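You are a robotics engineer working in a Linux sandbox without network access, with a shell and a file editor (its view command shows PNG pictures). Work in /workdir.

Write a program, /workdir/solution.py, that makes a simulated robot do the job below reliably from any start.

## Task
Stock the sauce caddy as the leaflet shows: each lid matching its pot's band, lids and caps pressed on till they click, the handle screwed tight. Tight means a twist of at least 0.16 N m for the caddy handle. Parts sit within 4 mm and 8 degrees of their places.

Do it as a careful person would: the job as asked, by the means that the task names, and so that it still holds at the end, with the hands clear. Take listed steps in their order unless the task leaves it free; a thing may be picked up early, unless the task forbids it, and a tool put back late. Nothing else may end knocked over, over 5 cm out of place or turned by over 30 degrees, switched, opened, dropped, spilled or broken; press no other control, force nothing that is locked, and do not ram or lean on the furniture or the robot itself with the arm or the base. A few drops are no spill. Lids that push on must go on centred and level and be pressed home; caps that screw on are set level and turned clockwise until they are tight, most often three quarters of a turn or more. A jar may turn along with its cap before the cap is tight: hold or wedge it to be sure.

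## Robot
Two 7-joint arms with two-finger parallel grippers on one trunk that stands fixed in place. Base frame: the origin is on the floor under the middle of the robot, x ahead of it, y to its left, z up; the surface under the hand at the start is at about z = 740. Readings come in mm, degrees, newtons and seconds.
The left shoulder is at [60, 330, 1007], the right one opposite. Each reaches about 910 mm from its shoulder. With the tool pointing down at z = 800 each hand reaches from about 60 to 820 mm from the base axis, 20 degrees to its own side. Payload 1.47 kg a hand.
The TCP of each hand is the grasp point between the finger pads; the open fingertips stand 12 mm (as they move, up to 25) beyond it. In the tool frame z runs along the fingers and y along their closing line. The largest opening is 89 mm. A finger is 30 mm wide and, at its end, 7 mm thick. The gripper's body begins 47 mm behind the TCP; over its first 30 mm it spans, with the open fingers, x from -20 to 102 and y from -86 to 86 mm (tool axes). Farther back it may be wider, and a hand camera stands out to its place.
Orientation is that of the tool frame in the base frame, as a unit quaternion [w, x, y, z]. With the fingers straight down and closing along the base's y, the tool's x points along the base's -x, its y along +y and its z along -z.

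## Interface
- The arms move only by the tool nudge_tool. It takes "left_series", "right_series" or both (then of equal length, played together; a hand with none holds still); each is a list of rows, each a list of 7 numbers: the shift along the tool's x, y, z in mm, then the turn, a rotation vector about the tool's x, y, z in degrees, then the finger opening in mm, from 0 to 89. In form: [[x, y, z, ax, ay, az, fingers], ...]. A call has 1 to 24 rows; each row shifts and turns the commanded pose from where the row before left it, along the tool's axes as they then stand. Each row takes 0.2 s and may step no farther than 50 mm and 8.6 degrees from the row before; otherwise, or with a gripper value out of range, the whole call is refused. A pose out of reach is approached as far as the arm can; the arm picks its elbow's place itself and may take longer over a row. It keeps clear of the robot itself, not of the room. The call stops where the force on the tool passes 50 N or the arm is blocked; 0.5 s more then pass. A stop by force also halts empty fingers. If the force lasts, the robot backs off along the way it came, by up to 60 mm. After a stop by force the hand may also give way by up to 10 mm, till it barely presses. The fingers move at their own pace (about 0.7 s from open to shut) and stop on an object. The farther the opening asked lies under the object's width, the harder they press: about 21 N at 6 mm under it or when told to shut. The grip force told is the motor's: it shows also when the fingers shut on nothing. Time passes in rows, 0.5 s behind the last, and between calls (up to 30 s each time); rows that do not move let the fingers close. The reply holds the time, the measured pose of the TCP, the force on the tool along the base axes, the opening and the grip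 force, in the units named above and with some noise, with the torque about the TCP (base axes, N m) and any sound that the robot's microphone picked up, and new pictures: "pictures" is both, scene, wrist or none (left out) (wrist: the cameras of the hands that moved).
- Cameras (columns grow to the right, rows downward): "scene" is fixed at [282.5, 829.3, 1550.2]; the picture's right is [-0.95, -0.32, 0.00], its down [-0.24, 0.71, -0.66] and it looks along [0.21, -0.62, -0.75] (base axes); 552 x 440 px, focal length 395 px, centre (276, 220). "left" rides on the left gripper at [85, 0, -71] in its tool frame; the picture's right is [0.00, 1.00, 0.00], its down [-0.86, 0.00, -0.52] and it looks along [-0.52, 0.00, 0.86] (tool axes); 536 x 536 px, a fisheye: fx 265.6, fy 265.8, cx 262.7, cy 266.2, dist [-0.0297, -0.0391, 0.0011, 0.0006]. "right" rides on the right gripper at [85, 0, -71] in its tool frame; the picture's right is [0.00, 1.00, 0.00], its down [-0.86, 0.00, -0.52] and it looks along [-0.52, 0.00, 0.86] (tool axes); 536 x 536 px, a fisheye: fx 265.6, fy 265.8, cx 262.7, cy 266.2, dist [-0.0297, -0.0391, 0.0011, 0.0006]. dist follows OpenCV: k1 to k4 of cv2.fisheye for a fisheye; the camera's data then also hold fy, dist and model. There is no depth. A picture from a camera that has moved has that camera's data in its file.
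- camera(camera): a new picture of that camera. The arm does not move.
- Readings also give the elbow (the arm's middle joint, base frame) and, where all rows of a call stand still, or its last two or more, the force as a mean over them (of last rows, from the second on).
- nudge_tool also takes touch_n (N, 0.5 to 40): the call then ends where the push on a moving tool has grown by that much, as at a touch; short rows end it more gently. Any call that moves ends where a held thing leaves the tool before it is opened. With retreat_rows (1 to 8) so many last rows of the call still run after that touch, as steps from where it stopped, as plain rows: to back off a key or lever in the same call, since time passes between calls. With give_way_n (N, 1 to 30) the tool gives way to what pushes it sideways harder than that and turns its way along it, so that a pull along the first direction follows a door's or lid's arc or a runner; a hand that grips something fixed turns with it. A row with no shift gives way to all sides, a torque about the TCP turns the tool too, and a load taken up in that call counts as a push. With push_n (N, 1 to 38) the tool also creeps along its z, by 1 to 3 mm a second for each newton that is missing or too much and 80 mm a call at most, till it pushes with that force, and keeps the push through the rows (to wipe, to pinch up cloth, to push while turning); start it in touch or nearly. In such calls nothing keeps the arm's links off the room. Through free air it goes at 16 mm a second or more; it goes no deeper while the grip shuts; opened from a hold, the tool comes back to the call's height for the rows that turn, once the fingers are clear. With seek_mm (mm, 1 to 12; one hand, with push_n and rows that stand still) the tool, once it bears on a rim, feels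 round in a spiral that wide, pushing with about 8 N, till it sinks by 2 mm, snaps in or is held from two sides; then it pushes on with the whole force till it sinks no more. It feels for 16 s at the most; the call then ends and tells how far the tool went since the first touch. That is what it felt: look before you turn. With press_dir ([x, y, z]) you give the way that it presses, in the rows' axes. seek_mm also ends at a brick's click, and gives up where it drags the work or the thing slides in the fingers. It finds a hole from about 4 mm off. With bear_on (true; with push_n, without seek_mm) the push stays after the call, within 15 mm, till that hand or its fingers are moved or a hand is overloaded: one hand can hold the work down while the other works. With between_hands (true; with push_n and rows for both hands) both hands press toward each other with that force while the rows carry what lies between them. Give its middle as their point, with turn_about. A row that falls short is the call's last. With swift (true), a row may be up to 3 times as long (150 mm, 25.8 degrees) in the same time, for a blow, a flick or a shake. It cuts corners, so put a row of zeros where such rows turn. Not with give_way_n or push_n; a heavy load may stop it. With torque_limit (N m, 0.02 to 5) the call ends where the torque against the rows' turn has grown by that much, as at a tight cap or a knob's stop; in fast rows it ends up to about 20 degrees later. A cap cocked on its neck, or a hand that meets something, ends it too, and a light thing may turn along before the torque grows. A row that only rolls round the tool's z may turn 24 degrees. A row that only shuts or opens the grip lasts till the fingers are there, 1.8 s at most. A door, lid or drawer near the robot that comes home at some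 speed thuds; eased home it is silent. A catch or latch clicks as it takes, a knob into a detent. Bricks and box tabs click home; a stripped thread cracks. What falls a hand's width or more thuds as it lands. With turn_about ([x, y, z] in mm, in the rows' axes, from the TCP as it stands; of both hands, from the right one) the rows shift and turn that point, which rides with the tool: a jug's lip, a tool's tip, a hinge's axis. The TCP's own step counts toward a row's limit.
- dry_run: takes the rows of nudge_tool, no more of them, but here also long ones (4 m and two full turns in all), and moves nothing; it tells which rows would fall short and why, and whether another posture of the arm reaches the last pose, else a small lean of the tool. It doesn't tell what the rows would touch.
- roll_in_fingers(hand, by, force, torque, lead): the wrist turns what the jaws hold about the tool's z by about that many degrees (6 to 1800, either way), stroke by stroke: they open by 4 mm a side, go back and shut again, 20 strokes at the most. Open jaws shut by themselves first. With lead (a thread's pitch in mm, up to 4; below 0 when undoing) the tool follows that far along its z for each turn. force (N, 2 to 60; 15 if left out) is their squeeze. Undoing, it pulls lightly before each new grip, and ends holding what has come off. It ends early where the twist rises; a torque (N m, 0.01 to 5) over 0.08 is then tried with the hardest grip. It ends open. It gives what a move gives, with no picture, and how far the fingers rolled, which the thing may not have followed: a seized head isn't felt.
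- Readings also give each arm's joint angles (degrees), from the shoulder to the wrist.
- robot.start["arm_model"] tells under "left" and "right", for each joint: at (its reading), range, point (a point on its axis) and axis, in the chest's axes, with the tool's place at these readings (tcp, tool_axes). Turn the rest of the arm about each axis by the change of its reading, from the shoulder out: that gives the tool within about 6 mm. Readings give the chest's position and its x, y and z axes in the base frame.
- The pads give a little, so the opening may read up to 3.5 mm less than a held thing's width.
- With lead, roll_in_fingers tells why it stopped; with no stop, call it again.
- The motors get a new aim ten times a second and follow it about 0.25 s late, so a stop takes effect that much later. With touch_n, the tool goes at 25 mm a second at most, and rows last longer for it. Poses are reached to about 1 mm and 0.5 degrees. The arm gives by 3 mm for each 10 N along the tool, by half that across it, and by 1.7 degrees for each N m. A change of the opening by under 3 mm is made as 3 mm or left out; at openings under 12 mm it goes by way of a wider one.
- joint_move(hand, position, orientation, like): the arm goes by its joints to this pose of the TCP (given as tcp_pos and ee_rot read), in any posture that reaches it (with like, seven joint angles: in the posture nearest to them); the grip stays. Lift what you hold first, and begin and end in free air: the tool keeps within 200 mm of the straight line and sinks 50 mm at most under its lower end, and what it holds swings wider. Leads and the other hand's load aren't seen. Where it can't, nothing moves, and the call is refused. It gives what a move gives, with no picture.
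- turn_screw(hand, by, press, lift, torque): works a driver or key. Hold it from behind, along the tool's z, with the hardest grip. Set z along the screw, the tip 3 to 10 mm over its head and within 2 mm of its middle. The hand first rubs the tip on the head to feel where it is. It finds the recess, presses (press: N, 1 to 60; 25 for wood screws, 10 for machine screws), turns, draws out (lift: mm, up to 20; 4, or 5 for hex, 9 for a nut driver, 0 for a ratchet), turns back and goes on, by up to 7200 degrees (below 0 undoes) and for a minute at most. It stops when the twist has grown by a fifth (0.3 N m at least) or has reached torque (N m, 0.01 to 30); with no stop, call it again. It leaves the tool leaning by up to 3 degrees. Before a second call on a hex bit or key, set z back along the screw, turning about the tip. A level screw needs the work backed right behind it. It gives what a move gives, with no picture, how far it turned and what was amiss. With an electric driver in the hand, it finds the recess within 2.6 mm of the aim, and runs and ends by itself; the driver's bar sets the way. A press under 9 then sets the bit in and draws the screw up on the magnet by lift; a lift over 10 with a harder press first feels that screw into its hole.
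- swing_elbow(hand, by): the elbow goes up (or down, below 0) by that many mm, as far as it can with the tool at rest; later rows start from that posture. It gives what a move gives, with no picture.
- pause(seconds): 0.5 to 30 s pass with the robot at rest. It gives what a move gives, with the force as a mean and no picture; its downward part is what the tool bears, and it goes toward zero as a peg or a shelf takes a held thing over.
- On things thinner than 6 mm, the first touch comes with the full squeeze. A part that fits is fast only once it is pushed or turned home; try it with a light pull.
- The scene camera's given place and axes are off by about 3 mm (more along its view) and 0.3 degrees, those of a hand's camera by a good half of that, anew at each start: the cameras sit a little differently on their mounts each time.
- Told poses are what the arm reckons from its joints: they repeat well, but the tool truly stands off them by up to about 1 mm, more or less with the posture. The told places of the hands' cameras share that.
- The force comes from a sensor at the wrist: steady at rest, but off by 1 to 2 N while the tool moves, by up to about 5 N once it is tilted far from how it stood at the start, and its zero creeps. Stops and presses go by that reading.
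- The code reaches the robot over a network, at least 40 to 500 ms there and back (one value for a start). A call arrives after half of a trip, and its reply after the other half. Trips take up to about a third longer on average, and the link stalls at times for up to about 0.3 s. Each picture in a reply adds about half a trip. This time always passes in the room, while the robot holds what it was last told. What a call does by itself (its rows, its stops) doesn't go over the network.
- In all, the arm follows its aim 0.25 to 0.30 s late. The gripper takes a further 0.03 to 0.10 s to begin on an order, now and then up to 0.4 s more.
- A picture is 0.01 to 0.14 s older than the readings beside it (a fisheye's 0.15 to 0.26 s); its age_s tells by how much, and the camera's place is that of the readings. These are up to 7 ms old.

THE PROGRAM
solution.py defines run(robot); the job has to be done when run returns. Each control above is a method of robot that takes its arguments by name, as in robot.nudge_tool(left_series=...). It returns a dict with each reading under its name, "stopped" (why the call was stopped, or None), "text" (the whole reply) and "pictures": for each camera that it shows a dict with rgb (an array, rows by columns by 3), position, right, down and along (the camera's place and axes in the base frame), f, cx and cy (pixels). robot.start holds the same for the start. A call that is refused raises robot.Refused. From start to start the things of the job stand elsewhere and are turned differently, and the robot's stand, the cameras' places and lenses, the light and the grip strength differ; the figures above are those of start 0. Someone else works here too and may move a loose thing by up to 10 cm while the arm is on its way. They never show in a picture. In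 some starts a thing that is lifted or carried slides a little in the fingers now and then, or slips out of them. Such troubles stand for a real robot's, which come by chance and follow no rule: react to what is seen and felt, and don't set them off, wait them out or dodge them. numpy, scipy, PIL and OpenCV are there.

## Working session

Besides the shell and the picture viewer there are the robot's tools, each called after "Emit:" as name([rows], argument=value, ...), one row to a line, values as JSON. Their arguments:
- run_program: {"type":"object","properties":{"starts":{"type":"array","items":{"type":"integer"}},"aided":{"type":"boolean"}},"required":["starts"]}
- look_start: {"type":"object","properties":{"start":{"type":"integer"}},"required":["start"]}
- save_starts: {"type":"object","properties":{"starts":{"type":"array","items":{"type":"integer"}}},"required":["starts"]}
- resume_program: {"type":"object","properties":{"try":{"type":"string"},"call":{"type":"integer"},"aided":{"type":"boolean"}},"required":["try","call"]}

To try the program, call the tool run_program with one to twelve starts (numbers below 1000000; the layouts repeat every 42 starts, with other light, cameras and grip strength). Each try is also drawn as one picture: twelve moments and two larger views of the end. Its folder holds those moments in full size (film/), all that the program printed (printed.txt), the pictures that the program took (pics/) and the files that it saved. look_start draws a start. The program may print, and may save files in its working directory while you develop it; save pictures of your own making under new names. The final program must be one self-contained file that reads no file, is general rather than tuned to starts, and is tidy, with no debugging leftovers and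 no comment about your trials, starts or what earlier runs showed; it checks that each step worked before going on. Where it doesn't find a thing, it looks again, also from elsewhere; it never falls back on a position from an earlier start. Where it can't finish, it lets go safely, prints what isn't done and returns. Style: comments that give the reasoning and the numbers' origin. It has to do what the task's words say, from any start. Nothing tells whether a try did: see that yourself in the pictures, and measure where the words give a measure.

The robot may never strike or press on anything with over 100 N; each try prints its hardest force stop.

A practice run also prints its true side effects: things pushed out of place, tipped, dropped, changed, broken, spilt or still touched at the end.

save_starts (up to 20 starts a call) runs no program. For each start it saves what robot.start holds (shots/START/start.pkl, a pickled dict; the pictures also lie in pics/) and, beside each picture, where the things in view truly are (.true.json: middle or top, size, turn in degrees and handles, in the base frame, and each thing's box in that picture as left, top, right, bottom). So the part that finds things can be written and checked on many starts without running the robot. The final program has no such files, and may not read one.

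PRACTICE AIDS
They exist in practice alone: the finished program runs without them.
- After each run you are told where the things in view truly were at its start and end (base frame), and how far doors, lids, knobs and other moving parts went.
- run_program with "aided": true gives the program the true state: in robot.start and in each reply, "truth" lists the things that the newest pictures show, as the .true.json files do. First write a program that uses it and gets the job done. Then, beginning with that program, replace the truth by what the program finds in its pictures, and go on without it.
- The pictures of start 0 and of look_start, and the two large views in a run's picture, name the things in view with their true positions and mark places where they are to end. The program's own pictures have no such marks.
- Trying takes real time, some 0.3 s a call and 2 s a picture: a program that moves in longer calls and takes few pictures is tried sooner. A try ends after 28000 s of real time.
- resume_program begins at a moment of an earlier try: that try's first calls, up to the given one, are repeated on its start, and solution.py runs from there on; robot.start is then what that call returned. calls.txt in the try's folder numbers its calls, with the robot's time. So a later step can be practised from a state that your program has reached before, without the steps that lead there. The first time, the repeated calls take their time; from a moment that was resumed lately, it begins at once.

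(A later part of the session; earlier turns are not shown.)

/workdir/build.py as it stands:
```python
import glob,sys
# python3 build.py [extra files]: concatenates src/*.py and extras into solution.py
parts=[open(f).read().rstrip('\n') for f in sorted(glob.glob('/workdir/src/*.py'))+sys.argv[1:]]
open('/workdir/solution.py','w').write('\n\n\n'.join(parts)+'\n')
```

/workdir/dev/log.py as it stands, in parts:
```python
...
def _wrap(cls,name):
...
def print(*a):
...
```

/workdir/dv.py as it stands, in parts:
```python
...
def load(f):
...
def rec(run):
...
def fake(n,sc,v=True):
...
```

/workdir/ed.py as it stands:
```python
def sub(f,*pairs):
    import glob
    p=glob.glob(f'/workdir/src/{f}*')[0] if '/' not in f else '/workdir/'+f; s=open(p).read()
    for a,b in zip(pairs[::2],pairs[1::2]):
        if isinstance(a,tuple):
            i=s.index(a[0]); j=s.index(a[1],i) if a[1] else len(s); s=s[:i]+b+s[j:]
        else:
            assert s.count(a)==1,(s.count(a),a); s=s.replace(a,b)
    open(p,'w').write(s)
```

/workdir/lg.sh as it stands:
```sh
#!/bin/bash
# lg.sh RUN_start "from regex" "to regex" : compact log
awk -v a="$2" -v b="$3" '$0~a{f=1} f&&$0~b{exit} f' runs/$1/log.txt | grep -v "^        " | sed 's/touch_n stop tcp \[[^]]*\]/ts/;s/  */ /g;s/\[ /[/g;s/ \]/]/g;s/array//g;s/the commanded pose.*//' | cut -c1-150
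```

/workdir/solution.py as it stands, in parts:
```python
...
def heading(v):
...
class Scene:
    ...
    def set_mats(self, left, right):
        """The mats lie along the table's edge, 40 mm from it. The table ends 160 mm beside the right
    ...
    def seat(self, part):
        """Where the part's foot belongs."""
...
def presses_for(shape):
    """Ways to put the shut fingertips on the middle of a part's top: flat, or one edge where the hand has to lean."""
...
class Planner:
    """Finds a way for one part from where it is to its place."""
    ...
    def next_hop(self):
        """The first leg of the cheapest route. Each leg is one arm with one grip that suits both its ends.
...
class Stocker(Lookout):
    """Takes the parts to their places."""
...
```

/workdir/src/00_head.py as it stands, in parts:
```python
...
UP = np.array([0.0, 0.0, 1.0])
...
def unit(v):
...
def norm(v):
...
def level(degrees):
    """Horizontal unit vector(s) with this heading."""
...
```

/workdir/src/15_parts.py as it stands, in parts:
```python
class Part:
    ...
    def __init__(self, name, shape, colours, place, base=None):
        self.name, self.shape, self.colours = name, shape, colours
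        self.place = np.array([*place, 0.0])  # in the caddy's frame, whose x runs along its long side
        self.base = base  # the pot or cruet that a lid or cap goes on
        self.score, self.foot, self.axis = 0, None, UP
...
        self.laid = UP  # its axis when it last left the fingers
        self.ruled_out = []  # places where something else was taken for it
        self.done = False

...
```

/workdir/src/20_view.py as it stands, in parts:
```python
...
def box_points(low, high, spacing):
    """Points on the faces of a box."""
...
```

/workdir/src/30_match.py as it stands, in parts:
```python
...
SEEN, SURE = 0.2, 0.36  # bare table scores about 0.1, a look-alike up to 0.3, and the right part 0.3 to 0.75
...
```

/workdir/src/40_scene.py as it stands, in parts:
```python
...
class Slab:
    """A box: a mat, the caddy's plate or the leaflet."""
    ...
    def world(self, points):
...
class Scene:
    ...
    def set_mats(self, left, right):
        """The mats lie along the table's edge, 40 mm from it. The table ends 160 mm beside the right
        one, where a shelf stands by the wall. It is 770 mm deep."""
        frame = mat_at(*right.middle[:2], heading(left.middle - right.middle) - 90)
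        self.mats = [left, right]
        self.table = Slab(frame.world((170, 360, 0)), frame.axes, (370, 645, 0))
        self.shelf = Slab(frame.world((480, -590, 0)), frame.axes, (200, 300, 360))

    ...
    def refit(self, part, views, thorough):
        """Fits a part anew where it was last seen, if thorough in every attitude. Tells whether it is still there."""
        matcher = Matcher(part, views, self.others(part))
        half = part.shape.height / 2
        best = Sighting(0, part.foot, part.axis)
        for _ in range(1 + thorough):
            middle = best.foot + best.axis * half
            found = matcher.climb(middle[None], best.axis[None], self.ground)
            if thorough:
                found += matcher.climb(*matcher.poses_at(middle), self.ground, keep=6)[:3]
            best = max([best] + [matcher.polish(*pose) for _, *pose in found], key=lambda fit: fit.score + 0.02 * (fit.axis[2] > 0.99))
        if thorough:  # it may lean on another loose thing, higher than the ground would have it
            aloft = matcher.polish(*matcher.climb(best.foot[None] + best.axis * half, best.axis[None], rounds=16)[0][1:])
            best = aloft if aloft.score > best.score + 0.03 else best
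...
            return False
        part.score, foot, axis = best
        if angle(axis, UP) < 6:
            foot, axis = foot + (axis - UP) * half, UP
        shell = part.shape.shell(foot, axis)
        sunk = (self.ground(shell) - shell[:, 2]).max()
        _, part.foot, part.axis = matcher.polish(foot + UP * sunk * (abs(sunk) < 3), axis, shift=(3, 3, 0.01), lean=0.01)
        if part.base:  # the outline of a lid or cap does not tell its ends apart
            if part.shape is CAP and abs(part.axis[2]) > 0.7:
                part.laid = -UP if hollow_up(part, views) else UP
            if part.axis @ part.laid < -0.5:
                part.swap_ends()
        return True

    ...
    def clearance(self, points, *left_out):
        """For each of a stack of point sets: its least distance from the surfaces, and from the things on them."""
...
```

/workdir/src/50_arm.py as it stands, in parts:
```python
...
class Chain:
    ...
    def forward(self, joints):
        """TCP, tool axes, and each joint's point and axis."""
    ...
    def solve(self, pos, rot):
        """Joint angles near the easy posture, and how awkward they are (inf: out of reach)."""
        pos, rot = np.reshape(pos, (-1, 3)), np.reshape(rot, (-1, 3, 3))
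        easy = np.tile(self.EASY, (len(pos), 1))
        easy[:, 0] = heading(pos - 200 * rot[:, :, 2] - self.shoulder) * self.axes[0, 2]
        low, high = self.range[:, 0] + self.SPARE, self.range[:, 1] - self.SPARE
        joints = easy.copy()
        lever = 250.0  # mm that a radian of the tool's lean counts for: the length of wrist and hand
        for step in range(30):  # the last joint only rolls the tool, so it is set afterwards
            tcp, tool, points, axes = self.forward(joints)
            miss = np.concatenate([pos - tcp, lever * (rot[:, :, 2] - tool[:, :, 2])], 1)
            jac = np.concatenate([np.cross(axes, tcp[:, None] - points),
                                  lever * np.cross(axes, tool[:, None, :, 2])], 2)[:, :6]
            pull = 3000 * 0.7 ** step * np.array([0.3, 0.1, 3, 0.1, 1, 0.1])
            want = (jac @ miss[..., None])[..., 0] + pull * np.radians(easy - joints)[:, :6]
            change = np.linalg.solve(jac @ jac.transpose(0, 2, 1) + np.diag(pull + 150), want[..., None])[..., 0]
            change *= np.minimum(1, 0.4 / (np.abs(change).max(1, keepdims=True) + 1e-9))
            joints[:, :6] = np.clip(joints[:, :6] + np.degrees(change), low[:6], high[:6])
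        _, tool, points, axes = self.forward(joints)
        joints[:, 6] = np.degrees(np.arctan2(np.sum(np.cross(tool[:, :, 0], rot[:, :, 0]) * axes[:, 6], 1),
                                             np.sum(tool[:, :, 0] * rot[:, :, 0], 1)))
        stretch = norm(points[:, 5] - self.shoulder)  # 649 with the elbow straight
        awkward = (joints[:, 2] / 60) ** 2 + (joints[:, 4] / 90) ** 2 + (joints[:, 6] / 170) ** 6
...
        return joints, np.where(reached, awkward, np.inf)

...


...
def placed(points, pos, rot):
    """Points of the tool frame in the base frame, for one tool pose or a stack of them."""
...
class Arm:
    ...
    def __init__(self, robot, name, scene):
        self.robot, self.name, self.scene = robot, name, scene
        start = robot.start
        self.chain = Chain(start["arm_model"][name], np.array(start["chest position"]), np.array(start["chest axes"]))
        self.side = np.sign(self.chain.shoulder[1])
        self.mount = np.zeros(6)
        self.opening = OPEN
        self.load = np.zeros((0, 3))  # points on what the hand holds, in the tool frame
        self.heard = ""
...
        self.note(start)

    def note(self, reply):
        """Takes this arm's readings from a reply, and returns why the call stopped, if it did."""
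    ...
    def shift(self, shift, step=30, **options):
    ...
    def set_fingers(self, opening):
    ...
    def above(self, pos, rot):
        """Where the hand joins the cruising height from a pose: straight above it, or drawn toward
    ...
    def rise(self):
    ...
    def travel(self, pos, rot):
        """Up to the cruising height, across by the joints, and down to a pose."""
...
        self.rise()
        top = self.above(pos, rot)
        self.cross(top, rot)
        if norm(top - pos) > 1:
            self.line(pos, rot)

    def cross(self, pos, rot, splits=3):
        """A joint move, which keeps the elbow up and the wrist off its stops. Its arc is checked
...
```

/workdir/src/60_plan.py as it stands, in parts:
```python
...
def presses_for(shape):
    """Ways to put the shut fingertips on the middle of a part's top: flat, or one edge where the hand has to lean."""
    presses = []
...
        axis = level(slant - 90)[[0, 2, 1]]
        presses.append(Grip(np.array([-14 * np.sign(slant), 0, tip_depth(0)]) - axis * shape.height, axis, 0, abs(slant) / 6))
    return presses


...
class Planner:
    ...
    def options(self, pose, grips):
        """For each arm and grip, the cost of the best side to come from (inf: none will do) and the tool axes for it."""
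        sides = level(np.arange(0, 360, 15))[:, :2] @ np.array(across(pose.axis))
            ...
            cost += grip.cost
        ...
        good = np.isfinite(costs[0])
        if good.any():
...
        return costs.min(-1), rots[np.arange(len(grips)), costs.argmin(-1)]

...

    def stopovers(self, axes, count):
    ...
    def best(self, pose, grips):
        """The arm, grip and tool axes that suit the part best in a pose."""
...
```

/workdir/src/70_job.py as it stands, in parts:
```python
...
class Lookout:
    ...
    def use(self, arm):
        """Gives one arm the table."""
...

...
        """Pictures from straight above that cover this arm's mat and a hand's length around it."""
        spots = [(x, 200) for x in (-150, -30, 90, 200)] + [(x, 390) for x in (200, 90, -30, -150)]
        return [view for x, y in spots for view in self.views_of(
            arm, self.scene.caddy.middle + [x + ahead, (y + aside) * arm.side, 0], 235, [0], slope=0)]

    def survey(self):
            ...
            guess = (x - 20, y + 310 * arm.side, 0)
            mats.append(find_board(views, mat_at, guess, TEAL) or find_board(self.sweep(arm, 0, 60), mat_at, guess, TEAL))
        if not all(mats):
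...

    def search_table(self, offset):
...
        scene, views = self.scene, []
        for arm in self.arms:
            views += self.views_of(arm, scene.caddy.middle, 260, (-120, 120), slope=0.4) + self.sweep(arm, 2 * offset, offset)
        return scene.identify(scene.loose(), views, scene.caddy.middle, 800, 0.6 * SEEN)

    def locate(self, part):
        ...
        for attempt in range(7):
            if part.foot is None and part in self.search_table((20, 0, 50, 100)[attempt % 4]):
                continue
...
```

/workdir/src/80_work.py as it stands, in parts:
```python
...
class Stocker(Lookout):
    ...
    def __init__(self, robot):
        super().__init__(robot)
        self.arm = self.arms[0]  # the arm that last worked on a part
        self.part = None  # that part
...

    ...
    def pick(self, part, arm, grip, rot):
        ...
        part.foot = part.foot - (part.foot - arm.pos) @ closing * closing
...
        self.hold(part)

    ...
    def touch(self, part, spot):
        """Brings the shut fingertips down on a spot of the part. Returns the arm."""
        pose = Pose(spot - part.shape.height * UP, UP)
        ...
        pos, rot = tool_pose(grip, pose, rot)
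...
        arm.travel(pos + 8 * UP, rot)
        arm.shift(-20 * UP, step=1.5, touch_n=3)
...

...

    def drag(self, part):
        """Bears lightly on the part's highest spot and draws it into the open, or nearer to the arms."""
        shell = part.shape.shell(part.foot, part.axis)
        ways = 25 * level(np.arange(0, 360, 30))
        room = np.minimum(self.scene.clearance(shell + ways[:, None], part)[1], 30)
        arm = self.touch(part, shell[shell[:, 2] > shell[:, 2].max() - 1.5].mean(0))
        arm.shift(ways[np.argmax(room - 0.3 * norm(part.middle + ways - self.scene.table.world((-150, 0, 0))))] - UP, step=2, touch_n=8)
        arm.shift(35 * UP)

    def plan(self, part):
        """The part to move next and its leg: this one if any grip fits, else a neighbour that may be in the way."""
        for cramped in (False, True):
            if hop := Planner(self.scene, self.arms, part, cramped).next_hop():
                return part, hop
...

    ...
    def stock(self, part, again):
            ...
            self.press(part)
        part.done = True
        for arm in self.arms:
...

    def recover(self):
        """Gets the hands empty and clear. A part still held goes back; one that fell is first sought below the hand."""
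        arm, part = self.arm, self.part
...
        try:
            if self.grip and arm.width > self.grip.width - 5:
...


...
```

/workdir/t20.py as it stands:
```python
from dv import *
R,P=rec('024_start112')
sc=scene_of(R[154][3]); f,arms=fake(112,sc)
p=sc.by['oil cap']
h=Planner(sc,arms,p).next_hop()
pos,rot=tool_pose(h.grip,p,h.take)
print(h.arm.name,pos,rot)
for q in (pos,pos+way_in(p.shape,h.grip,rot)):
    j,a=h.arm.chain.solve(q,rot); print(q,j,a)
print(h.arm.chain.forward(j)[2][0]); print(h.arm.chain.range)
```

```bash
cd /workdir && cat > e1.py <<'E'
from ed import sub
sub('50','''        awkward += (np.maximum(stretch - 615, 0) / 25) ** 2
        reached = (norm(miss) < 1) & (np.abs(joints[:, 6]) < high[6]) & (stretch < 644)
        return joints, np.where(reached, awkward, np.inf)
''','''        awkward += (np.maximum(stretch - 615, 0) / 15) ** 2 + (np.maximum(joints[:, 0] - 55, 0) / 10) ** 2
        # Swung more than 70 degrees inward, the forearm would come near the camera pole and the other arm.
        reached = (norm(miss) < 1) & (np.abs(joints[:, 6]) < high[6]) & (stretch < 644) & (joints[:, 0] < 70)
        return joints, np.where(reached, awkward, np.inf)

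    def under_wrist(self, joints):
        """Points on the underside of the sixth joint's housing, which hangs low when the hand leans outward."""
        _, tool, points, axes = self.forward(joints)
        frame = np.stack([axes[:, 5], unit(np.cross(axes[:, 5], UP)), np.broadcast_to(UP, (len(joints), 3))], -1)
        return placed(box_points((-80, -35, -45), (80, 35, -25), 20), points[:, 5], frame)
'''.replace('_, tool, points, axes = self.forward(joints)','points, axes = self.forward(joints)[2:]'),
'''        self.heard = ""
        self.note(start)''','''        self.heard = ""
        self.goals = []  # the last two poses that it travelled to
        self.shunned = []  # poses that have led to trouble with the present part
        self.note(start)''',
'''        self.rise()
        top = self.above(pos, rot)
''','''        self.goals = self.goals[-1:] + [(pos, rot)]
        self.rise()
        top = self.above(pos, rot)
''')
sub('60','''    for slant in (0, 12, -12, 24, -24):
        axis = level(slant - 90)[[0, 2, 1]]
        presses''','''    for slant in (0, 12, -12, 24, -24, 40, -40, 55, -55):
        axis = level(slant - 90)[[0, 2, 1]]
        presses''',
'''        for arm, cost in zip(self.arms, costs):
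            if good.any():
                cost[good] += 0.5 * arm.chain.solve(ends[good], rots[good].repeat(2, 0))[1].reshape(-1, 2).max(1)
        return costs.min(-1), rots[np.arange(len(grips)), costs.argmin(-1)]
''','''        if good.any():
            costs[:, good] += [self._arm_costs(arm, ends[good], rots[good]) for arm in self.arms]
        return costs.min(-1), rots[np.arange(len(grips)), costs.argmin(-1)]

    def _arm_costs(self, arm, ends, rots):
        """What it costs this arm to take the hand from one end to the other of each way in."""
        joints, awkward = arm.chain.solve(ends, rots.repeat(2, 0))
        costs = 0.5 * awkward.reshape(-1, 2).max(1)
        for pos, rot in arm.shunned:  # a trace of 2.7 is a turn of about 30 degrees
            costs += 1.5 * (norm(ends[:, 0] - pos) < 150) * (np.sum(rots * rot, (1, 2)) > 2.7)
        room = np.min(self.scene.clearance(arm.chain.under_wrist(joints[::2]), self.part), 0)
        return np.where(room > 10, costs, np.inf)
''')
sub('70','''    def sweep(self, arm, offset=0):
        """Pictures from straight above that cover this arm's mat and a hand's length around it."""''','''    def sweep(self, arm, ahead=0, aside=0):
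        """Pictures from straight above that cover this arm's mat and a hand's length around it."""''',
'[x, (y + offset) * arm.side, 0]','[x + ahead, (y + aside) * arm.side, 0]',
'self.sweep(arm, 60)','self.sweep(arm, 0, 60)',
'''        """Identifies all loose parts anew."""''','''        """Identifies all loose parts anew. An offset takes the cameras farther out, where a part may have rolled."""''',
'self.sweep(arm, offset)','self.sweep(arm, 2 * offset, offset)',
'self.search_table(30 * (attempt % 4))','self.search_table((20, 0, 50, 100)[attempt % 4])')
sub('40','''Parts are sought as far back as the arms reach."""''','''It is 770 mm deep."""''',
'Slab(frame.world((95, 360, 0)), frame.axes, (295, 645, 0))','Slab(frame.world((170, 360, 0)), frame.axes, (370, 645, 0))',
'if best.score < max(SEEN, 0.6 * part.score):','if best.score < max(SEEN, 0.6 * part.score, 0.45 * part.proven):')
sub('15','''        self.laid = UP ''','''        self.proven = 0  # its score when the fingers last found it where it was seen
        self.laid = UP ''')
sub('80','''        part.axis, part.ruled_out = unit(part.axis - part.axis @ closing * closing), []
''','''        part.axis = unit(part.axis - part.axis @ closing * closing)
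        part.proven, part.ruled_out = part.score, []
''',
'''        """Brings the shut fingertips down on a spot of the part. Returns the arm."""''','''        """Brings the shut fingertips down on a spot of the part. Returns the arm."""''',
'''        self.use(arm).set_fingers(0)
''','''        self.arm = self.use(arm)
        arm.set_fingers(0)
''',
'''        part.done = True

''','''        part.done = True
        for arm in self.arms:
            arm.shunned = []

''',
'''        arm, part = self.arm, self.part
        try:''','''        arm, part = self.arm, self.part
        arm.shunned += arm.goals
        try:''',
'# the arm that last took a part','# the arm that last worked on a part')
E
python3 e1.py && python3 build.py && grep -n "def box_points" -A8 src/10_shapes.py && cat t13.py t14.py | cut -c1-240 && python3 t20.py 2>&1 | head -8
```

```text
(no output)
```

```bash
cd /workdir && grep -c "under_wrist\|shunned" src/*.py; grep -n "def box_points" -A8 src/*.py; cat t13.py t14.py | cut -c1-240; python3 t20.py 2>&1 | head -8
```

```text
src/00_head.py:0
src/10_shapes.py:0
src/15_parts.py:0
src/20_view.py:0
src/30_match.py:0
src/40_scene.py:0
src/50_arm.py:2
src/60_plan.py:2
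src/70_job.py:0
src/80_work.py:2
src/20_view.py:21:def box_points(low, high, spacing):
src/20_view.py-22-    """Points on the faces of a box."""
src/20_view.py-23-    ticks = [np.linspace(a, b, int(np.ceil((b - a) / spacing)) + 1) for a, b in zip(low, high)]
src/20_view.py-24-    grid = np.stack(np.meshgrid(*ticks), -1).reshape(-1, 3)
src/20_view.py-25-    return grid[np.any(np.isclose(grid, low) | np.isclose(grid, high), 1)]
src/20_view.py-26-
src/20_view.py-27-
src/20_view.py-28-def pack(image):
src/20_view.py-29-    """Values within +-8 as 16-bit numbers, since some dozens of views are kept at a time."""
# identify on old survey pictures -> lay/N.pkl (scene state) ; prints disagreement with truth
from dv import *
os.makedirs('lay',exist_ok=True)
for s in map(int,sys.argv[1:]):
    D=pickle.load(open(f'sv/{s}.pkl','rb')); vs=[SV(p) for p in D['pics']]; T={TN.get(t['name'],t['name']):t for t in D['truth']}
    sc=Scene(); t=T['sauce caddy']; sc.caddy=caddy_at(*t['centre'][:2],t['yaw']); x,y,_=sc.caddy.middle
    sc.leaflet=find_board(vs,leaflet_at,(x+220,y,0),PAPER); sc.mats=[find_board(vs,mat_at,(x-20,y+310*k,0),TEAL) for k in(1,-1)]
    sc.identify(sc.parts,vs,(x-260,y-600),(x+380,y+640))
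    pickle.dump(dict(slabs=[(b.middle,b.axes,b.half) for b in [sc.caddy,sc.leaflet]+sc.mats],truth=D['truth'],close={p.name:dict(foot=p.foot,axis=p.axis) for p in sc.parts}),open(f'lay/{s}.pkl','wb'))
    print(s,[(p.name,None) if p.foot is None else (p.name,int(norm(p.middle-T[p.name]['centre'])),int(angle(p.axis,UP)),T[p.name]['tilt']) for p in sc.parts if p.foot is None or p.name in T and (norm(p.middle-T[p.name]['centre'])>8 or abs(a
# planner over lay/N.pkl
from dv import *
for s in map(int,sys.argv[1:]):
  D,sc=load(f'lay/{s}.pkl'); t0=time.time()
  class R: start=pickle.load(open(f'shots/{s%42}/start.pkl','rb'))
  arms=[Arm(R,n,sc) for n in('left','right')]; out=[]
  for p in sc.parts:
    t=D['T'].get(p.name)
    if t and t['tilt']==0: p.foot,p.axis=t['centre']-UP*p.shape.height/2,UP
  for p in sc.parts:
    o=[]
    for k in range(5):
      try: h=Planner(sc,arms,p).next_hop()
      except Trouble: o.append(f'FAIL {p.foot.round()} {p.axis}'); break
      o.append(f'{h.arm.name[0]}{round(90+heading(h.grip.axis[::2]))}')
      if h.target: p.foot,p.axis=h.target
      else: break
    p.foot,p.axis,p.done=sc.seat(p),UP,True
    if p.base:
      try:
        a,g,r=Planner(sc,arms,p).best(presses_for(p.shape))
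        if g.cost: o.append(f'press{g.cost*6:.0f}')
      except Trouble: o.append('PRESSFAIL')
    if o not in(['l0'],['r0']): out.append(p.name+':'+'>'.join(o))
  print(s,f'{time.time()-t0:.0f}s','; '.join(out),flush=True)
left [445.74 190.89 779.28] [[ 0.42  0.7   0.58]
 [ 0.41 -0.72  0.57]
 [ 0.81 -0.   -0.59]]
[445.74 190.89 779.28] [[ 46.46  17.78  -4.13 140.95 -77.37  54.59 153.65]] [1.29]
[445.74 190.89 815.38] [[ 45.23  11.02  -2.53 142.59 -74.24  56.61 147.9 ]] [1.12]
[[  59.9   330.   1007.  ]
 [  59.9   330.   1007.  ]
 [  99.33  290.2  1294.58]
```

```bash
cd /workdir && cat > t14.py <<'E'
# planner over lay/N.pkl
from dv import *
for s in map(int,sys.argv[1:]):
  D,sc=load(f'lay/{s}.pkl'); t0=time.time(); f,arms=fake(s,sc,False); out=[]
  for p in sc.parts:
    t=D['T'].get(p.name)
    if t and t['tilt']==0: p.foot,p.axis=t['centre']-UP*p.shape.height/2,UP
  for p in sc.parts:
    o=[]
    for k in range(5*(p.foot is not None)):
      h=Planner(sc,arms,p).next_hop()
      if not h: h=Planner(sc,arms,p,True).next_hop(); o.append('CR')
      if not h: o.append(f'FAIL {p.foot.round()} {p.axis}'); break
      o.append(f'{h.arm.name[0]}{round(90+heading(h.grip.axis[::2]))}')
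      if h.target: p.foot,p.axis=h.target
      else: break
    p.foot,p.axis,p.done=sc.seat(p),UP,True
    if p.base:
      try:
        a,g,r=Planner(sc,arms,p).best(p,presses_for(p.shape))
        if g.cost: o.append(f'press{g.cost*6:.0f}')
      except Trouble: o.append('PRESSFAIL')
    if o not in(['l0'],['r0']): out.append(p.name+':'+'>'.join(o))
  print(s,f'{time.time()-t0:.0f}s','; '.join(out),flush=True)
E
(python3 t14.py $(seq 0 41) > t14.out 2>&1 &)
cat > mkres.py <<'E'
# mkres.py RUN stockname index -> dev/res.py (state for resume_program)
from dv import *
import base64
R,P=rec(sys.argv[1]); r=[r for r in R if r[0]=='stock' and r[1]==sys.argv[2]][int(sys.argv[3])]; print('call',r[2])
open('dev/res.py','w').write(f'''
import base64
_ST,_MO=pickle.loads(base64.b64decode({base64.b64encode(pickle.dumps(r[3:5]))}))
def _survey(s):
    sc=s.scene; sc.caddy,sc.leaflet,*m=[Slab(*b) for b in _ST['slabs']]; sc.set_mats(*m)
    for p in sc.parts: p.score,p.foot,p.axis,p.done=_ST['parts'][p.name]; p.proven=p.score*(p.name=={sys.argv[2]!r})
    for a,m in zip(s.arms,_MO): a.mount=m
Stocker.survey=_survey
''')
E
python3 mkres.py 024_start101 "oil cruet" 1; cat build.py; python3 build.py dev/log.py dev/res.py; tail -3 solution.py | cut -c1-100
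```

```text
call 576
import glob,sys
# python3 build.py [extra files]: concatenates src/*.py and extras into solution.py
parts=[open(f).read().rstrip('\n') for f in sorted(glob.glob('/workdir/src/*.py'))+sys.argv[1:]]
open('/workdir/solution.py','w').write('\n\n\n'.join(parts)+'\n')
    for p in sc.parts: p.score,p.foot,p.axis,p.done=_ST['parts'][p.name]; p.proven=p.score*(p.name==
    for a,m in zip(s.arms,_MO): a.mount=m
Stocker.survey=_survey
```

```bash
cd /workdir && python3 - <<'E'
from ed import sub
sub('./mkres.py',"Stocker.survey=_survey\n","""Stocker.survey=_survey
_AM=pickle.loads(base64.b64decode({base64.b64encode(pickle.dumps(pickle.load(open('shots/0/start.pkl','rb'))['arm_model']))}))
@_wrap(Arm,'__init__')
def _(o,s,r,*a): r.start.setdefault('arm_model',_AM); o(s,r,*a)
@_wrap(Stocker,'stock')
def _(o,s,p,*a):
    if p.name in {sys.argv[2:]!r} and time.time()-_T0<900: o(s,p,*a)
""")
sub('80','- UP, step=2, touch_n=8)','- UP, step=5, touch_n=8)')
E
python3 mkres.py 024_start101 "oil cruet" 1; python3 build.py dev/log.py dev/res.py; python3 -c "import solution"; cat t14.out
```

```text
call 576
```

Emit:
resume_program(try="024_start101", call=576, aided=true)

```text
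start 101: the program ran to its end; ended at 1689 s after 180 calls; force stops 0; side effects: none; picture: runs/025_start101/film.png
truly, at the start (base frame, mm): sauce caddy middle [537.0, 155.0, 760.0], turned 3.0 degrees; carrot pot middle [366.0, 440.0, 773.0], turned -93.0 degrees; celery pot middle [460.0, 557.0, 773.0], turned -88.0 degrees; onion pot middle [544.0, -321.0, 769.0], turned 58.0 degrees; garlic pot middle [463.0, -88.0, 773.0], turned 124.0 degrees; tomato pot middle [516.0, 426.0, 773.0], turned -95.0 degrees; walnut pot middle [327.0, -196.0, 769.0], turned 167.0 degrees; oil cruet middle [617.0, 441.0, 797.0], turned -155.0 degrees; vinegar cruet middle [694.0, -194.0, 787.0], turned 153.0 degrees; small salt shaker middle [522.0, 358.0, 783.0], turned 44.0 degrees; small pepper shaker middle [465.0, -269.0, 783.0], turned -35.0 degrees; orange pot lid middle [444.0, 436.0, 756.0], turned -93.0 degrees; green pot lid middle [428.0, 354.0, 756.0], turned -45.0 degrees; white pot lid middle [463.0, -180.0, 756.0], turned -90.0 degrees; yellow pot lid middle [345.0, -70.0, 753.0], turned 26.0 degrees; red pot lid middle [349.0, 540.0, 756.0], turned -170.0 degrees
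truly, at the end (base frame, mm): sauce caddy middle [537.0, 155.0, 760.0], turned 3.0 degrees; carrot pot middle [430.0, 79.0, 771.0], turned -123.0 degrees; celery pot middle [504.0, 83.0, 771.0], turned -133.0 degrees; onion pot middle [579.0, 86.0, 771.0], turned -166.0 degrees; garlic pot middle [652.0, 91.0, 771.0], turned 158.0 degrees; walnut pot middle [647.0, 164.0, 771.0], turned 139.0 degrees; oil cruet middle [897.0, 377.0, 760.0], turned -21.0 degrees; vinegar cruet middle [694.0, -194.0, 787.0], turned 153.0 degrees; small salt shaker middle [488.0, 228.0, 781.0], turned 45.0 degrees; small pepper shaker middle [578.0, 233.0, 781.0], turned 11.0 degrees; orange pot lid middle [430.0, 79.0, 792.0], turned -122.0 degrees; green pot lid middle [504.0, 83.0, 792.0], turned -62.0 degrees; white pot lid middle [579.0, 86.0, 792.0], turned -91.0 degrees; yellow pot lid middle [652.0, 91.0, 792.0], turned 41.0 degrees; red pot lid middle [426.0, 152.0, 792.0], turned 147.0 degrees; brown pot lid middle [647.0, 164.0, 792.0], turned -126.0 degrees
oil cruet: it would not stay where it was put
Not done: oil cruet, vinegar cruet, oil cap, vinegar cap, handle
END 180 1633.7678887844086 342.750281457
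```

```bash
cd /workdir && ./lg.sh 025_start101 "== oil" zzz | grep -v NOHOP | cut -c1-140 | head -50; cat t14.out
```

```text
== oil cruet call 0 t 865 cpu 1
 refit[1] oil cruet False 0.57->0.57 foot [615.8 441.4 750.] tilt 0 moved 0.0 err [-293.2 40.4 37.] ttilt 90
 identify[2] oil cruet 0.57 [615 441 797] 0 MISSING oil cruet
 identify[3] oil cruet 0.24 [907 404 761] 98; vinegar cruet 0.35 [694 -193 787] 0; oil cap 0.47 [530 577 753] 91; vinegar cap 0.36 [345 -287
 refit[4] oil cruet True 0.24->0.47 foot [892.4 357.6 760.3] tilt 91 moved 4.0 err [0.1 0.5 -0.2] ttilt 90
 DRAG
 ts foot None F [-0.5 0.4 1.4] T [-6. 4. -3.] w 0.0
 touch_n tcp [877.1 373.2 806.2] foot None F [-0.3 0.2 0.4] T [-3. 1. -1.] w 0.0
 refit[8] oil cruet True 0.47->0.46 foot [890.8 353.6 759.6] tilt 90 moved 4.3 err [0.1 0.7 -0.1] ttilt 90
 DRAG
 ts foot None F [0.1 0.4 1.3] T [-4. 8. -2.] w 0.0
 touch_n tcp [874.6 370. 806.2] foot None F [-0.1 0.6 0.6] T [-8. 5. -5.] w 0.0
 refit[12] oil cruet True 0.46->0.47 foot [888.7 351.1 760.6] tilt 91 moved 3.2 err [-0.6 1. -0.2] ttilt 90
 DRAG
 ts foot None F [-0.3 0.3 1.] T [-2. 5. 0.] w 0.0
 touch_n tcp [872.6 367.9 807.] foot None F [-0.5 0.1 0.9] T [-1. 3. 0.] w 0.0
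 refit[16] oil cruet True 0.47->0.46 foot [887.9 348.6 759.6] tilt 90 moved 2.6 err [0.3 0.6 -0.1] ttilt 90
 DRAG
 ts foot None F [-0.1 0.5 1.6] T [-5. 6. -2.] w 0.0
 touch_n tcp [871.3 363.6 806.5] foot None F [-0.7 0.3 0.4] T [-5. -2. -2.] w 0.0
 refit[20] oil cruet True 0.46->0.46 foot [887.1 347.5 760.] tilt 90 moved 1.3 err [-0.2 0.4 -0.3] ttilt 90
 DRAG
 ts foot None F [-0.8 0. 1.2] T [-1. -3. 1.] w 0.0
 touch_n tcp [870.2 362.5 806.] foot None F [-0.6 -0.2 0.9] T [0. 3. 2.] w 0.0
 refit[24] oil cruet True 0.46->0.46 foot [886.4 346.3 760.1] tilt 90 moved 1.3 err [0.2 0.2 -0.3] ttilt 90
 DRAG
 ts foot None F [-0.2 -0.3 1.] T [1. 7. 3.] w 0.0
 touch_n tcp [871.6 362.6 807.5] foot None F [-0.5 0.2 0.8] T [-4. 3. -2.] w 0.0
 refit[28] oil cruet True 0.46->0.46 foot [886.3 344.1 759.6] tilt 90 moved 2.2 err [-0.3 1.1 -0.2] ttilt 90
 DRAG
 ts foot None F [-0.5 0.2 1.6] T [-4. 5. -1.] w 0.0
 touch_n tcp [870. 360.1 806.] foot None F [-0.1 0.1 0.5] T [-3. 5. -1.] w 0.0
 refit[32] oil cruet True 0.46->0.46 foot [885.2 341.7 759.7] tilt 90 moved 2.6 err [-0.2 0.7 -0.4] ttilt 90
 DRAG
 ts foot None F [-0.5 0.5 1.2] T [-7. 3. -3.] w 0.0
 touch_n tcp [869.1 357.6 805.5] foot None F [-0.8 0.5 0.2] T [-7. -6. -5.] w 0.0
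oil cruet: it would not stay where it was put
Not done: oil cruet, vinegar cruet, oil cap, vinegar cap, handle
END 180 1633.7678887844086 342.750281457
0 62s pepper shaker:r12; vinegar cruet:r108>l-36; oil cap:l-24; handle:r-72>l-36>l0
1 55s tomato pot:l-55>l0; walnut lid:r-12; vinegar cruet:r90>l-36; handle:r-36>r0
2 61s garlic pot:r12; tomato pot:l-90>l-36; carrot lid:l12; garlic lid:l12>press12; walnut lid:l24; pepper shaker:r24; vinegar cruet:r0>l0; handle:r72>l-36>l0
3 33s celery lid:l-12; oil cruet:l55>l0; oil cap:l12; handle:r55>l0
4 33s handle:r-90>l-36>l0
5 39s celery lid:l-12; tomato lid:l-24; vinegar cap:r-90>r-36>r0; handle:r-55>r0
6 23s onion lid:r12; oil cruet:l12; vinegar cruet:r12; handle:l-36>l0
7 24s handle:r-55>l0
8 71s onion pot:r-36; celery lid:l-12; oil cruet:l108>l-36; vinegar cruet:r90>l-36; handle:l-55>l0
9 41s onion pot:r-12; walnut pot:r-36; vinegar cap:l-90>l-36>l0; handle:r55>l0
10 25s carrot pot:l-12; onion pot:r-12; celery lid:l-12; vinegar cruet:l12; handle:l-36>l0
11 47s tomato pot:l12; tomato lid:l12>press12; oil cruet:l72>r-36; oil cap:l12; handle:r-36>r0
12 54s walnut lid:r24; oil cruet:l108>l-36; vinegar cruet:r0>l0; handle:l-36>l0
13 23s carrot pot:l-12; onion pot:r-12; celery lid:l-12; handle:r-36>r0
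14 70s walnut pot:r-12; vinegar cruet:r90>r-36; vinegar cap:r144>r-36>r0; handle:r90>r-36>r0
15 45s vinegar cruet:r90>r-36; handle:r55>r0
16 32s pepper shaker:l12; vinegar cap:l-12; handle:r90>l-36>l0
17 33s walnut pot:l-12; pepper shaker:l12; vinegar cruet:r0>l0; oil cap:l-36>l0; handle:r-55>l0
18 58s carrot pot:l-12; tomato pot:r-90>r-36; tomato lid:l-12; oil cap:r-12; vinegar cap:CR>FAIL [ 755. -630.  753.] [-0.34 -0.94  0.1 ]; handle:r-36>r0
19 22s walnut pot:r12; walnut lid:r12; handle:l-36>l0
20 68s oil cruet:l90>l-36; vinegar cap:CR>r90>r-36>r0; handle:r-36>r0
21 37s celery pot:l-24; salt shaker:l-55>l0; vinegar cap:r-12; handle:r-36>r0
22 93s pepper shaker:r12; oil cruet:l235>l-36; vinegar cap:CR>FAIL [ 970. -585.  753.] [-0.42 -0.89  0.18]; handle:r252>l-36>l0
23 29s handle:l-55>l0
24 58s carrot pot:l-12; celery lid:l12; garlic lid:r-12; vinegar cap:CR>l90>r-36>r0; handle:r-36>r0
25 57s vinegar cruet:r90>l-36; handle:l-55>l0
26 29s handle:r55>l0
27 37s celery lid:l-24; oil cap:r-12; handle:r72>l-36>l0
28 48s walnut pot:r-12; vinegar cruet:r55>l0; oil cap:r-12; handle:r90>l-36>l0
29 43s oil cap:l24; vinegar cap:r125>l-36>l0; handle:r55>l0
30 62s celery lid:l-24; oil cap:l36>r0; vinegar cap:l108>r-36>r0; handle:r-90>l-36>l0
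31 31s celery pot:l-36; onion pot:r-24; handle:r-36>r0
32 38s oil cap:l12; handle:r72>l-36>l0
33 37s tomato lid:l12; salt shaker:l55>l0; handle:l-55>l0
34 39s onion pot:r-12; walnut pot:r-12; celery lid:l-24; tomato lid:l12; handle:r72>l-36>l0
35 29s onion pot:r55>l0; tomato pot:l-12; handle:r55>r0
36 57s pepper shaker:r-36; vinegar cap:r108>r-36>r0; handle:l-36>l0
37 52s onion pot:r-12; vinegar cruet:r-55>r0; handle:r-90>r-36>l0
38 50s onion pot:r-12; oil cruet:l-36; vinegar cruet:l-55>l0; handle:r-36>r0
39 39s pepper shaker:r12; handle:r90>l-36>l0
```

```bash
cd /workdir && python3 - <<'E'
from ed import sub
sub('80',('    def drag(self','    def plan(self'),'''    def drag(self, part):
        """Bears on the part's highest spot and draws it into the open, or nearer to the arms. A lying part
        rolls under the fingertips, so they start behind its crest and sink as they pass it."""
        shell, radius = part.shape.shell(part.foot, part.axis), part.shape.radius
        ways = radius * level(np.arange(0, 360, 30))
        room = np.minimum(self.scene.clearance(shell + ways[:, None], part)[1], 30)
        way = ways[np.argmax(room - 0.3 * norm(part.middle + ways - self.scene.table.world((-200, 0, 0))))]
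        arm = self.touch(part, shell[shell[:, 2] > shell[:, 2].max() - 1.5].mean(0) - 0.4 * way)
        arm.shift(-UP)
        arm.shift(2 * way - 0.1 * radius * UP, step=5, touch_n=20)
        arm.shift(35 * UP)

''')
sub('./mkres.py','time.time()-_T0<900','_N[0]<100')
E
grep -n "def plan" -B3 -A2 src/80_work.py; python3 mkres.py 024_start101 "oil cruet" 1; python3 build.py dev/log.py dev/res.py; python3 -c "import solution"
```

```text
189-        arm.shift(2 * way - 0.1 * radius * UP, step=5, touch_n=20)
190-        arm.shift(35 * UP)
191-
192:    def plan(self, part):
193-        """The part to move next and its leg: this one if any grip fits, else a neighbour that may be in the way."""
194-        for cramped in (False, True):
call 576
```

Emit:
resume_program(try="024_start101", call=576, aided=true)

```text
start 101: the program ran to its end; ended at 1518 s after 209 calls; force stops 0; side effects: none; picture: runs/026_start101/film.png
truly, at the start (base frame, mm): sauce caddy middle [537.0, 155.0, 760.0], turned 3.0 degrees; carrot pot middle [366.0, 440.0, 773.0], turned -93.0 degrees; celery pot middle [460.0, 557.0, 773.0], turned -88.0 degrees; onion pot middle [544.0, -321.0, 769.0], turned 58.0 degrees; garlic pot middle [463.0, -88.0, 773.0], turned 124.0 degrees; tomato pot middle [516.0, 426.0, 773.0], turned -95.0 degrees; walnut pot middle [327.0, -196.0, 769.0], turned 167.0 degrees; oil cruet middle [617.0, 441.0, 797.0], turned -155.0 degrees; vinegar cruet middle [694.0, -194.0, 787.0], turned 153.0 degrees; small salt shaker middle [522.0, 358.0, 783.0], turned 44.0 degrees; small pepper shaker middle [465.0, -269.0, 783.0], turned -35.0 degrees; orange pot lid middle [444.0, 436.0, 756.0], turned -93.0 degrees; green pot lid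 middle [428.0, 354.0, 756.0], turned -45.0 degrees; white pot lid middle [463.0, -180.0, 756.0], turned -90.0 degrees; yellow pot lid middle [345.0, -70.0, 753.0], turned 26.0 degrees; red pot lid middle [349.0, 540.0, 756.0], turned -170.0 degrees
truly, at the end (base frame, mm): sauce caddy middle [537.0, 155.0, 760.0], turned 3.0 degrees; carrot pot middle [430.0, 79.0, 771.0], turned -123.0 degrees; celery pot middle [504.0, 83.0, 771.0], turned -133.0 degrees; onion pot middle [579.0, 86.0, 771.0], turned -166.0 degrees; garlic pot middle [652.0, 91.0, 771.0], turned 158.0 degrees; walnut pot middle [647.0, 164.0, 771.0], turned 139.0 degrees; oil cruet middle [486.0, 436.0, 770.0], turned -135.0 degrees; vinegar cruet middle [694.0, -194.0, 787.0], turned 153.0 degrees; small salt shaker middle [488.0, 228.0, 781.0], turned 45.0 degrees; small pepper shaker middle [578.0, 232.0, 781.0], turned 11.0 degrees; orange pot lid middle [430.0, 79.0, 792.0], turned -122.0 degrees; green pot lid middle [504.0, 83.0, 792.0], turned -62.0 degrees; white pot lid middle [579.0, 86.0, 792.0], turned -91.0 degrees; yellow pot lid middle [652.0, 91.0, 792.0], turned 41.0 degrees; red pot lid middle [426.0, 151.0, 792.0], turned 147.0 degrees; brown pot lid middle [647.0, 164.0, 792.0], turned -126.0 degrees
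oil cruet: it did not go onto its seat
Not done: oil cruet, vinegar cruet, oil cap, vinegar cap, handle
END 209 489.4084632396698 109.204249492
```

```bash
cd /workdir && ./lg.sh 026_start101 "== oil" zzz | grep -v "NOHOP\|touch_n tcp" | cut -c1-130 | head -75
```

```text
== oil cruet call 0 t 0 cpu 0
 refit[1] oil cruet False 0.57->0.57 foot [615.8 441.4 750.] tilt 0 moved 0.0 err [-293.2 40.4 37.] ttilt 90
 identify[2] oil cruet 0.57 [615 441 797] 0 MISSING oil cruet
 identify[3] oil cruet 0.22 [902 402 767] 80; vinegar cruet 0.34 [694 -193 787] 0; oil cap 0.46 [531 576 753] 89; vinegar cap 0.36
 refit[4] oil cruet True 0.22->0.45 foot [892. 357.6 761.1] tilt 91 moved 9.8 err [-0.3 0.5 -0.] ttilt 90
 DRAG
 ts foot None F [-0.4 0.4 0.9] T [-4. -1. -3.] w 0.0
 refit[8] oil cruet True 0.45->0.46 foot [859.2 338. 759.8] tilt 90 moved 38.3 err [-0.3 1. -0.4] ttilt 90
 hop left slant 108 w 39 foot [-16.4 0. 18.9] lean 23->18 to (([455.8, 467.2, 769.6]), ([0.7, -0.7, 0.]))
 glance[11] True [0.3 -0.3 -0.] err [0. 0.7 -0.4] ttilt 90
 picked [-17.2 0. 18.5] 108.0 w 39.6
 grip[12] d [0.1 0.6 -0.1] da [0. -0.8 -0.1] [-0. -0.4 0.2]
 ts foot [456.2 467.1 770.] F [-0.1 0.9 0.4] T [-7. 0. -1.] w 39.6
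 refit[13] oil cruet True 0.46->0.50 foot [456.4 466.5 771.3] tilt 92 moved 0.9 err [0.6 0.2 0.] ttilt 90
 hop left slant -36 w 39 foot [29.2 0. 55.8] lean 56->36 to None
 glance[15] True [0.9 -0.6 0.] err [1.5 -0.4 0.] ttilt 90
 picked [29.1 -0. 55.2] -35.9 w 39.2
 grip[16] d [1.3 0. 1.] da [1.7 -0.1 -1.2] [2.5 2.1 4.4]
 aim[17] [421.6 224.7 748.] d [-0.4 0.8 0.] 
 grip[18] d [-0. -0.2 0.2] da [0.2 0. -0.2] [3. 2. 4.7]
 aim[19] [421.6 224.6 748.] d [-0. -0.1 0.] 
 ts foot [423.6 225.5 767.] F [1.8 0.8 1.4] T [-4. -23. 7.] w 39.2
 ts foot [421.9 224.4 768.8] F [0.3 0.9 1.3] T [-8. -22. 10.] w 39.2
 ts foot [421.3 224.7 768.2] F [-0.5 1. 1.2] T [-4. -12. 8.] w 39.2
 ts foot [422. 225.4 768.5] F [-0.7 0.9 1.5] T [-3. -11. 7.] w 39.2
 ts foot [421.6 225.7 768.5] F [-0.6 1.3 1.2] T [-8. -11. 10.] w 39.2
 ts foot [420.1 224.6 768.5] F [-0.9 0.6 1.8] T [-3. -15. 8.] w 39.2
 ts foot [421. 223.6 768.2] F [-0.2 1.6 0.6] T [-6. -12. 8.] w 39.2
 ts foot [422.2 223.1 768.7] F [-0.3 1.1 1.5] T [-7. -8. 6.] w 39.2
 grip[20] d [-1.3 -0.6 0.4] da [1. 0.6 -0.6] [2.7 2.2 5.1]
 aim[21] [421.7 224.5 748.] d [0.1 -0.1 0.] 
 ts foot [424.2 225.7 766.9] F [1.6 1.9 1.9] T [-3. -24. 9.] w 39.2
 ts foot [419.9 223.6 769.1] F [-0.3 0.9 1.] T [-4. -8. 6.] w 39.2
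 ts foot [424.3 225.5 767.] F [-0.7 2.1 0.9] T [-6. -17. 11.] w 39.2
 ts foot [424.7 226.1 766.4] F [0.6 1.1 1.1] T [-5. -14. 7.] w 39.2
 ts foot [419.9 225.6 768.8] F [-0.8 0.8 1.7] T [-2. -10. 6.] w 39.2
 ts foot [420.4 226.6 769.1] F [-0.1 0.8 0.5] T [-5. -5. 5.] w 39.2
 ts foot [418.8 224. 768.8] F [-0.8 0.8 1.8] T [-1. -10. 7.] w 39.2
 ts foot [421. 223.6 768.9] F [-0.7 1.1 1.6] T [-3. -10. 8.] w 39.2
 ts foot [421.5 221.9 769.3] F [-0.4 0.9 1.7] T [-4. -11. 6.] w 39.2
 ts foot [423. 222.8 769.3] F [-0.7 1.2 1.6] T [-7. -17. 9.] w 39.2
 grip[22] d [-2.8 0. 7.6] da [0.5 0.2 -0.3] [-3. -1.3 -0.]
 aim[23] [421.7 224.5 748.] d [0. -0. 0.] 
 ts foot [422.2 224.7 769.] F [-0.2 1. 1.1] T [-5. -17. 9.] w 39.2
 ts foot [421.4 224.9 769.3] F [0. 0.7 2.1] T [-2. -11. 6.] w 39.2
 ts foot [422.6 224.7 769.1] F [-0.9 0.6 1.7] T [0. -16. 6.] w 39.2
 ts foot [422.9 224.9 769.] F [-0.1 0.6 0.9] T [-1. -13. 6.] w 39.2
 ts foot [421.2 225.7 769.2] F [-0.6 0.9 1.8] T [-2. -11. 7.] w 39.2
 ts foot [420.2 224.9 769.3] F [-0.5 1.1 1.8] T [-3. -8. 7.] w 39.2
 ts foot [421.1 223.7 769.3] F [-0.6 1.6 1.4] T [-3. -11. 7.] w 39.2
 ts foot [422.7 224.4 768.9] F [-0.4 3.1 1.7] T [12. -11. 2.] w 39.2
oil cruet: it did not go onto its seat
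 grip[24] d [0.2 0.2 0.3] da [0.1 -0.2 -0.1] [4.6 -3.9 1.1]
 ts foot [457.2 465.6 776.2] F [-1.3 -0.3 1.5] T [-23. -33. -13.] w 39.2
Not done: oil cruet, vinegar cruet, oil cap, vinegar cap, handle
END 209 489.4084632396698 109.204249492
```

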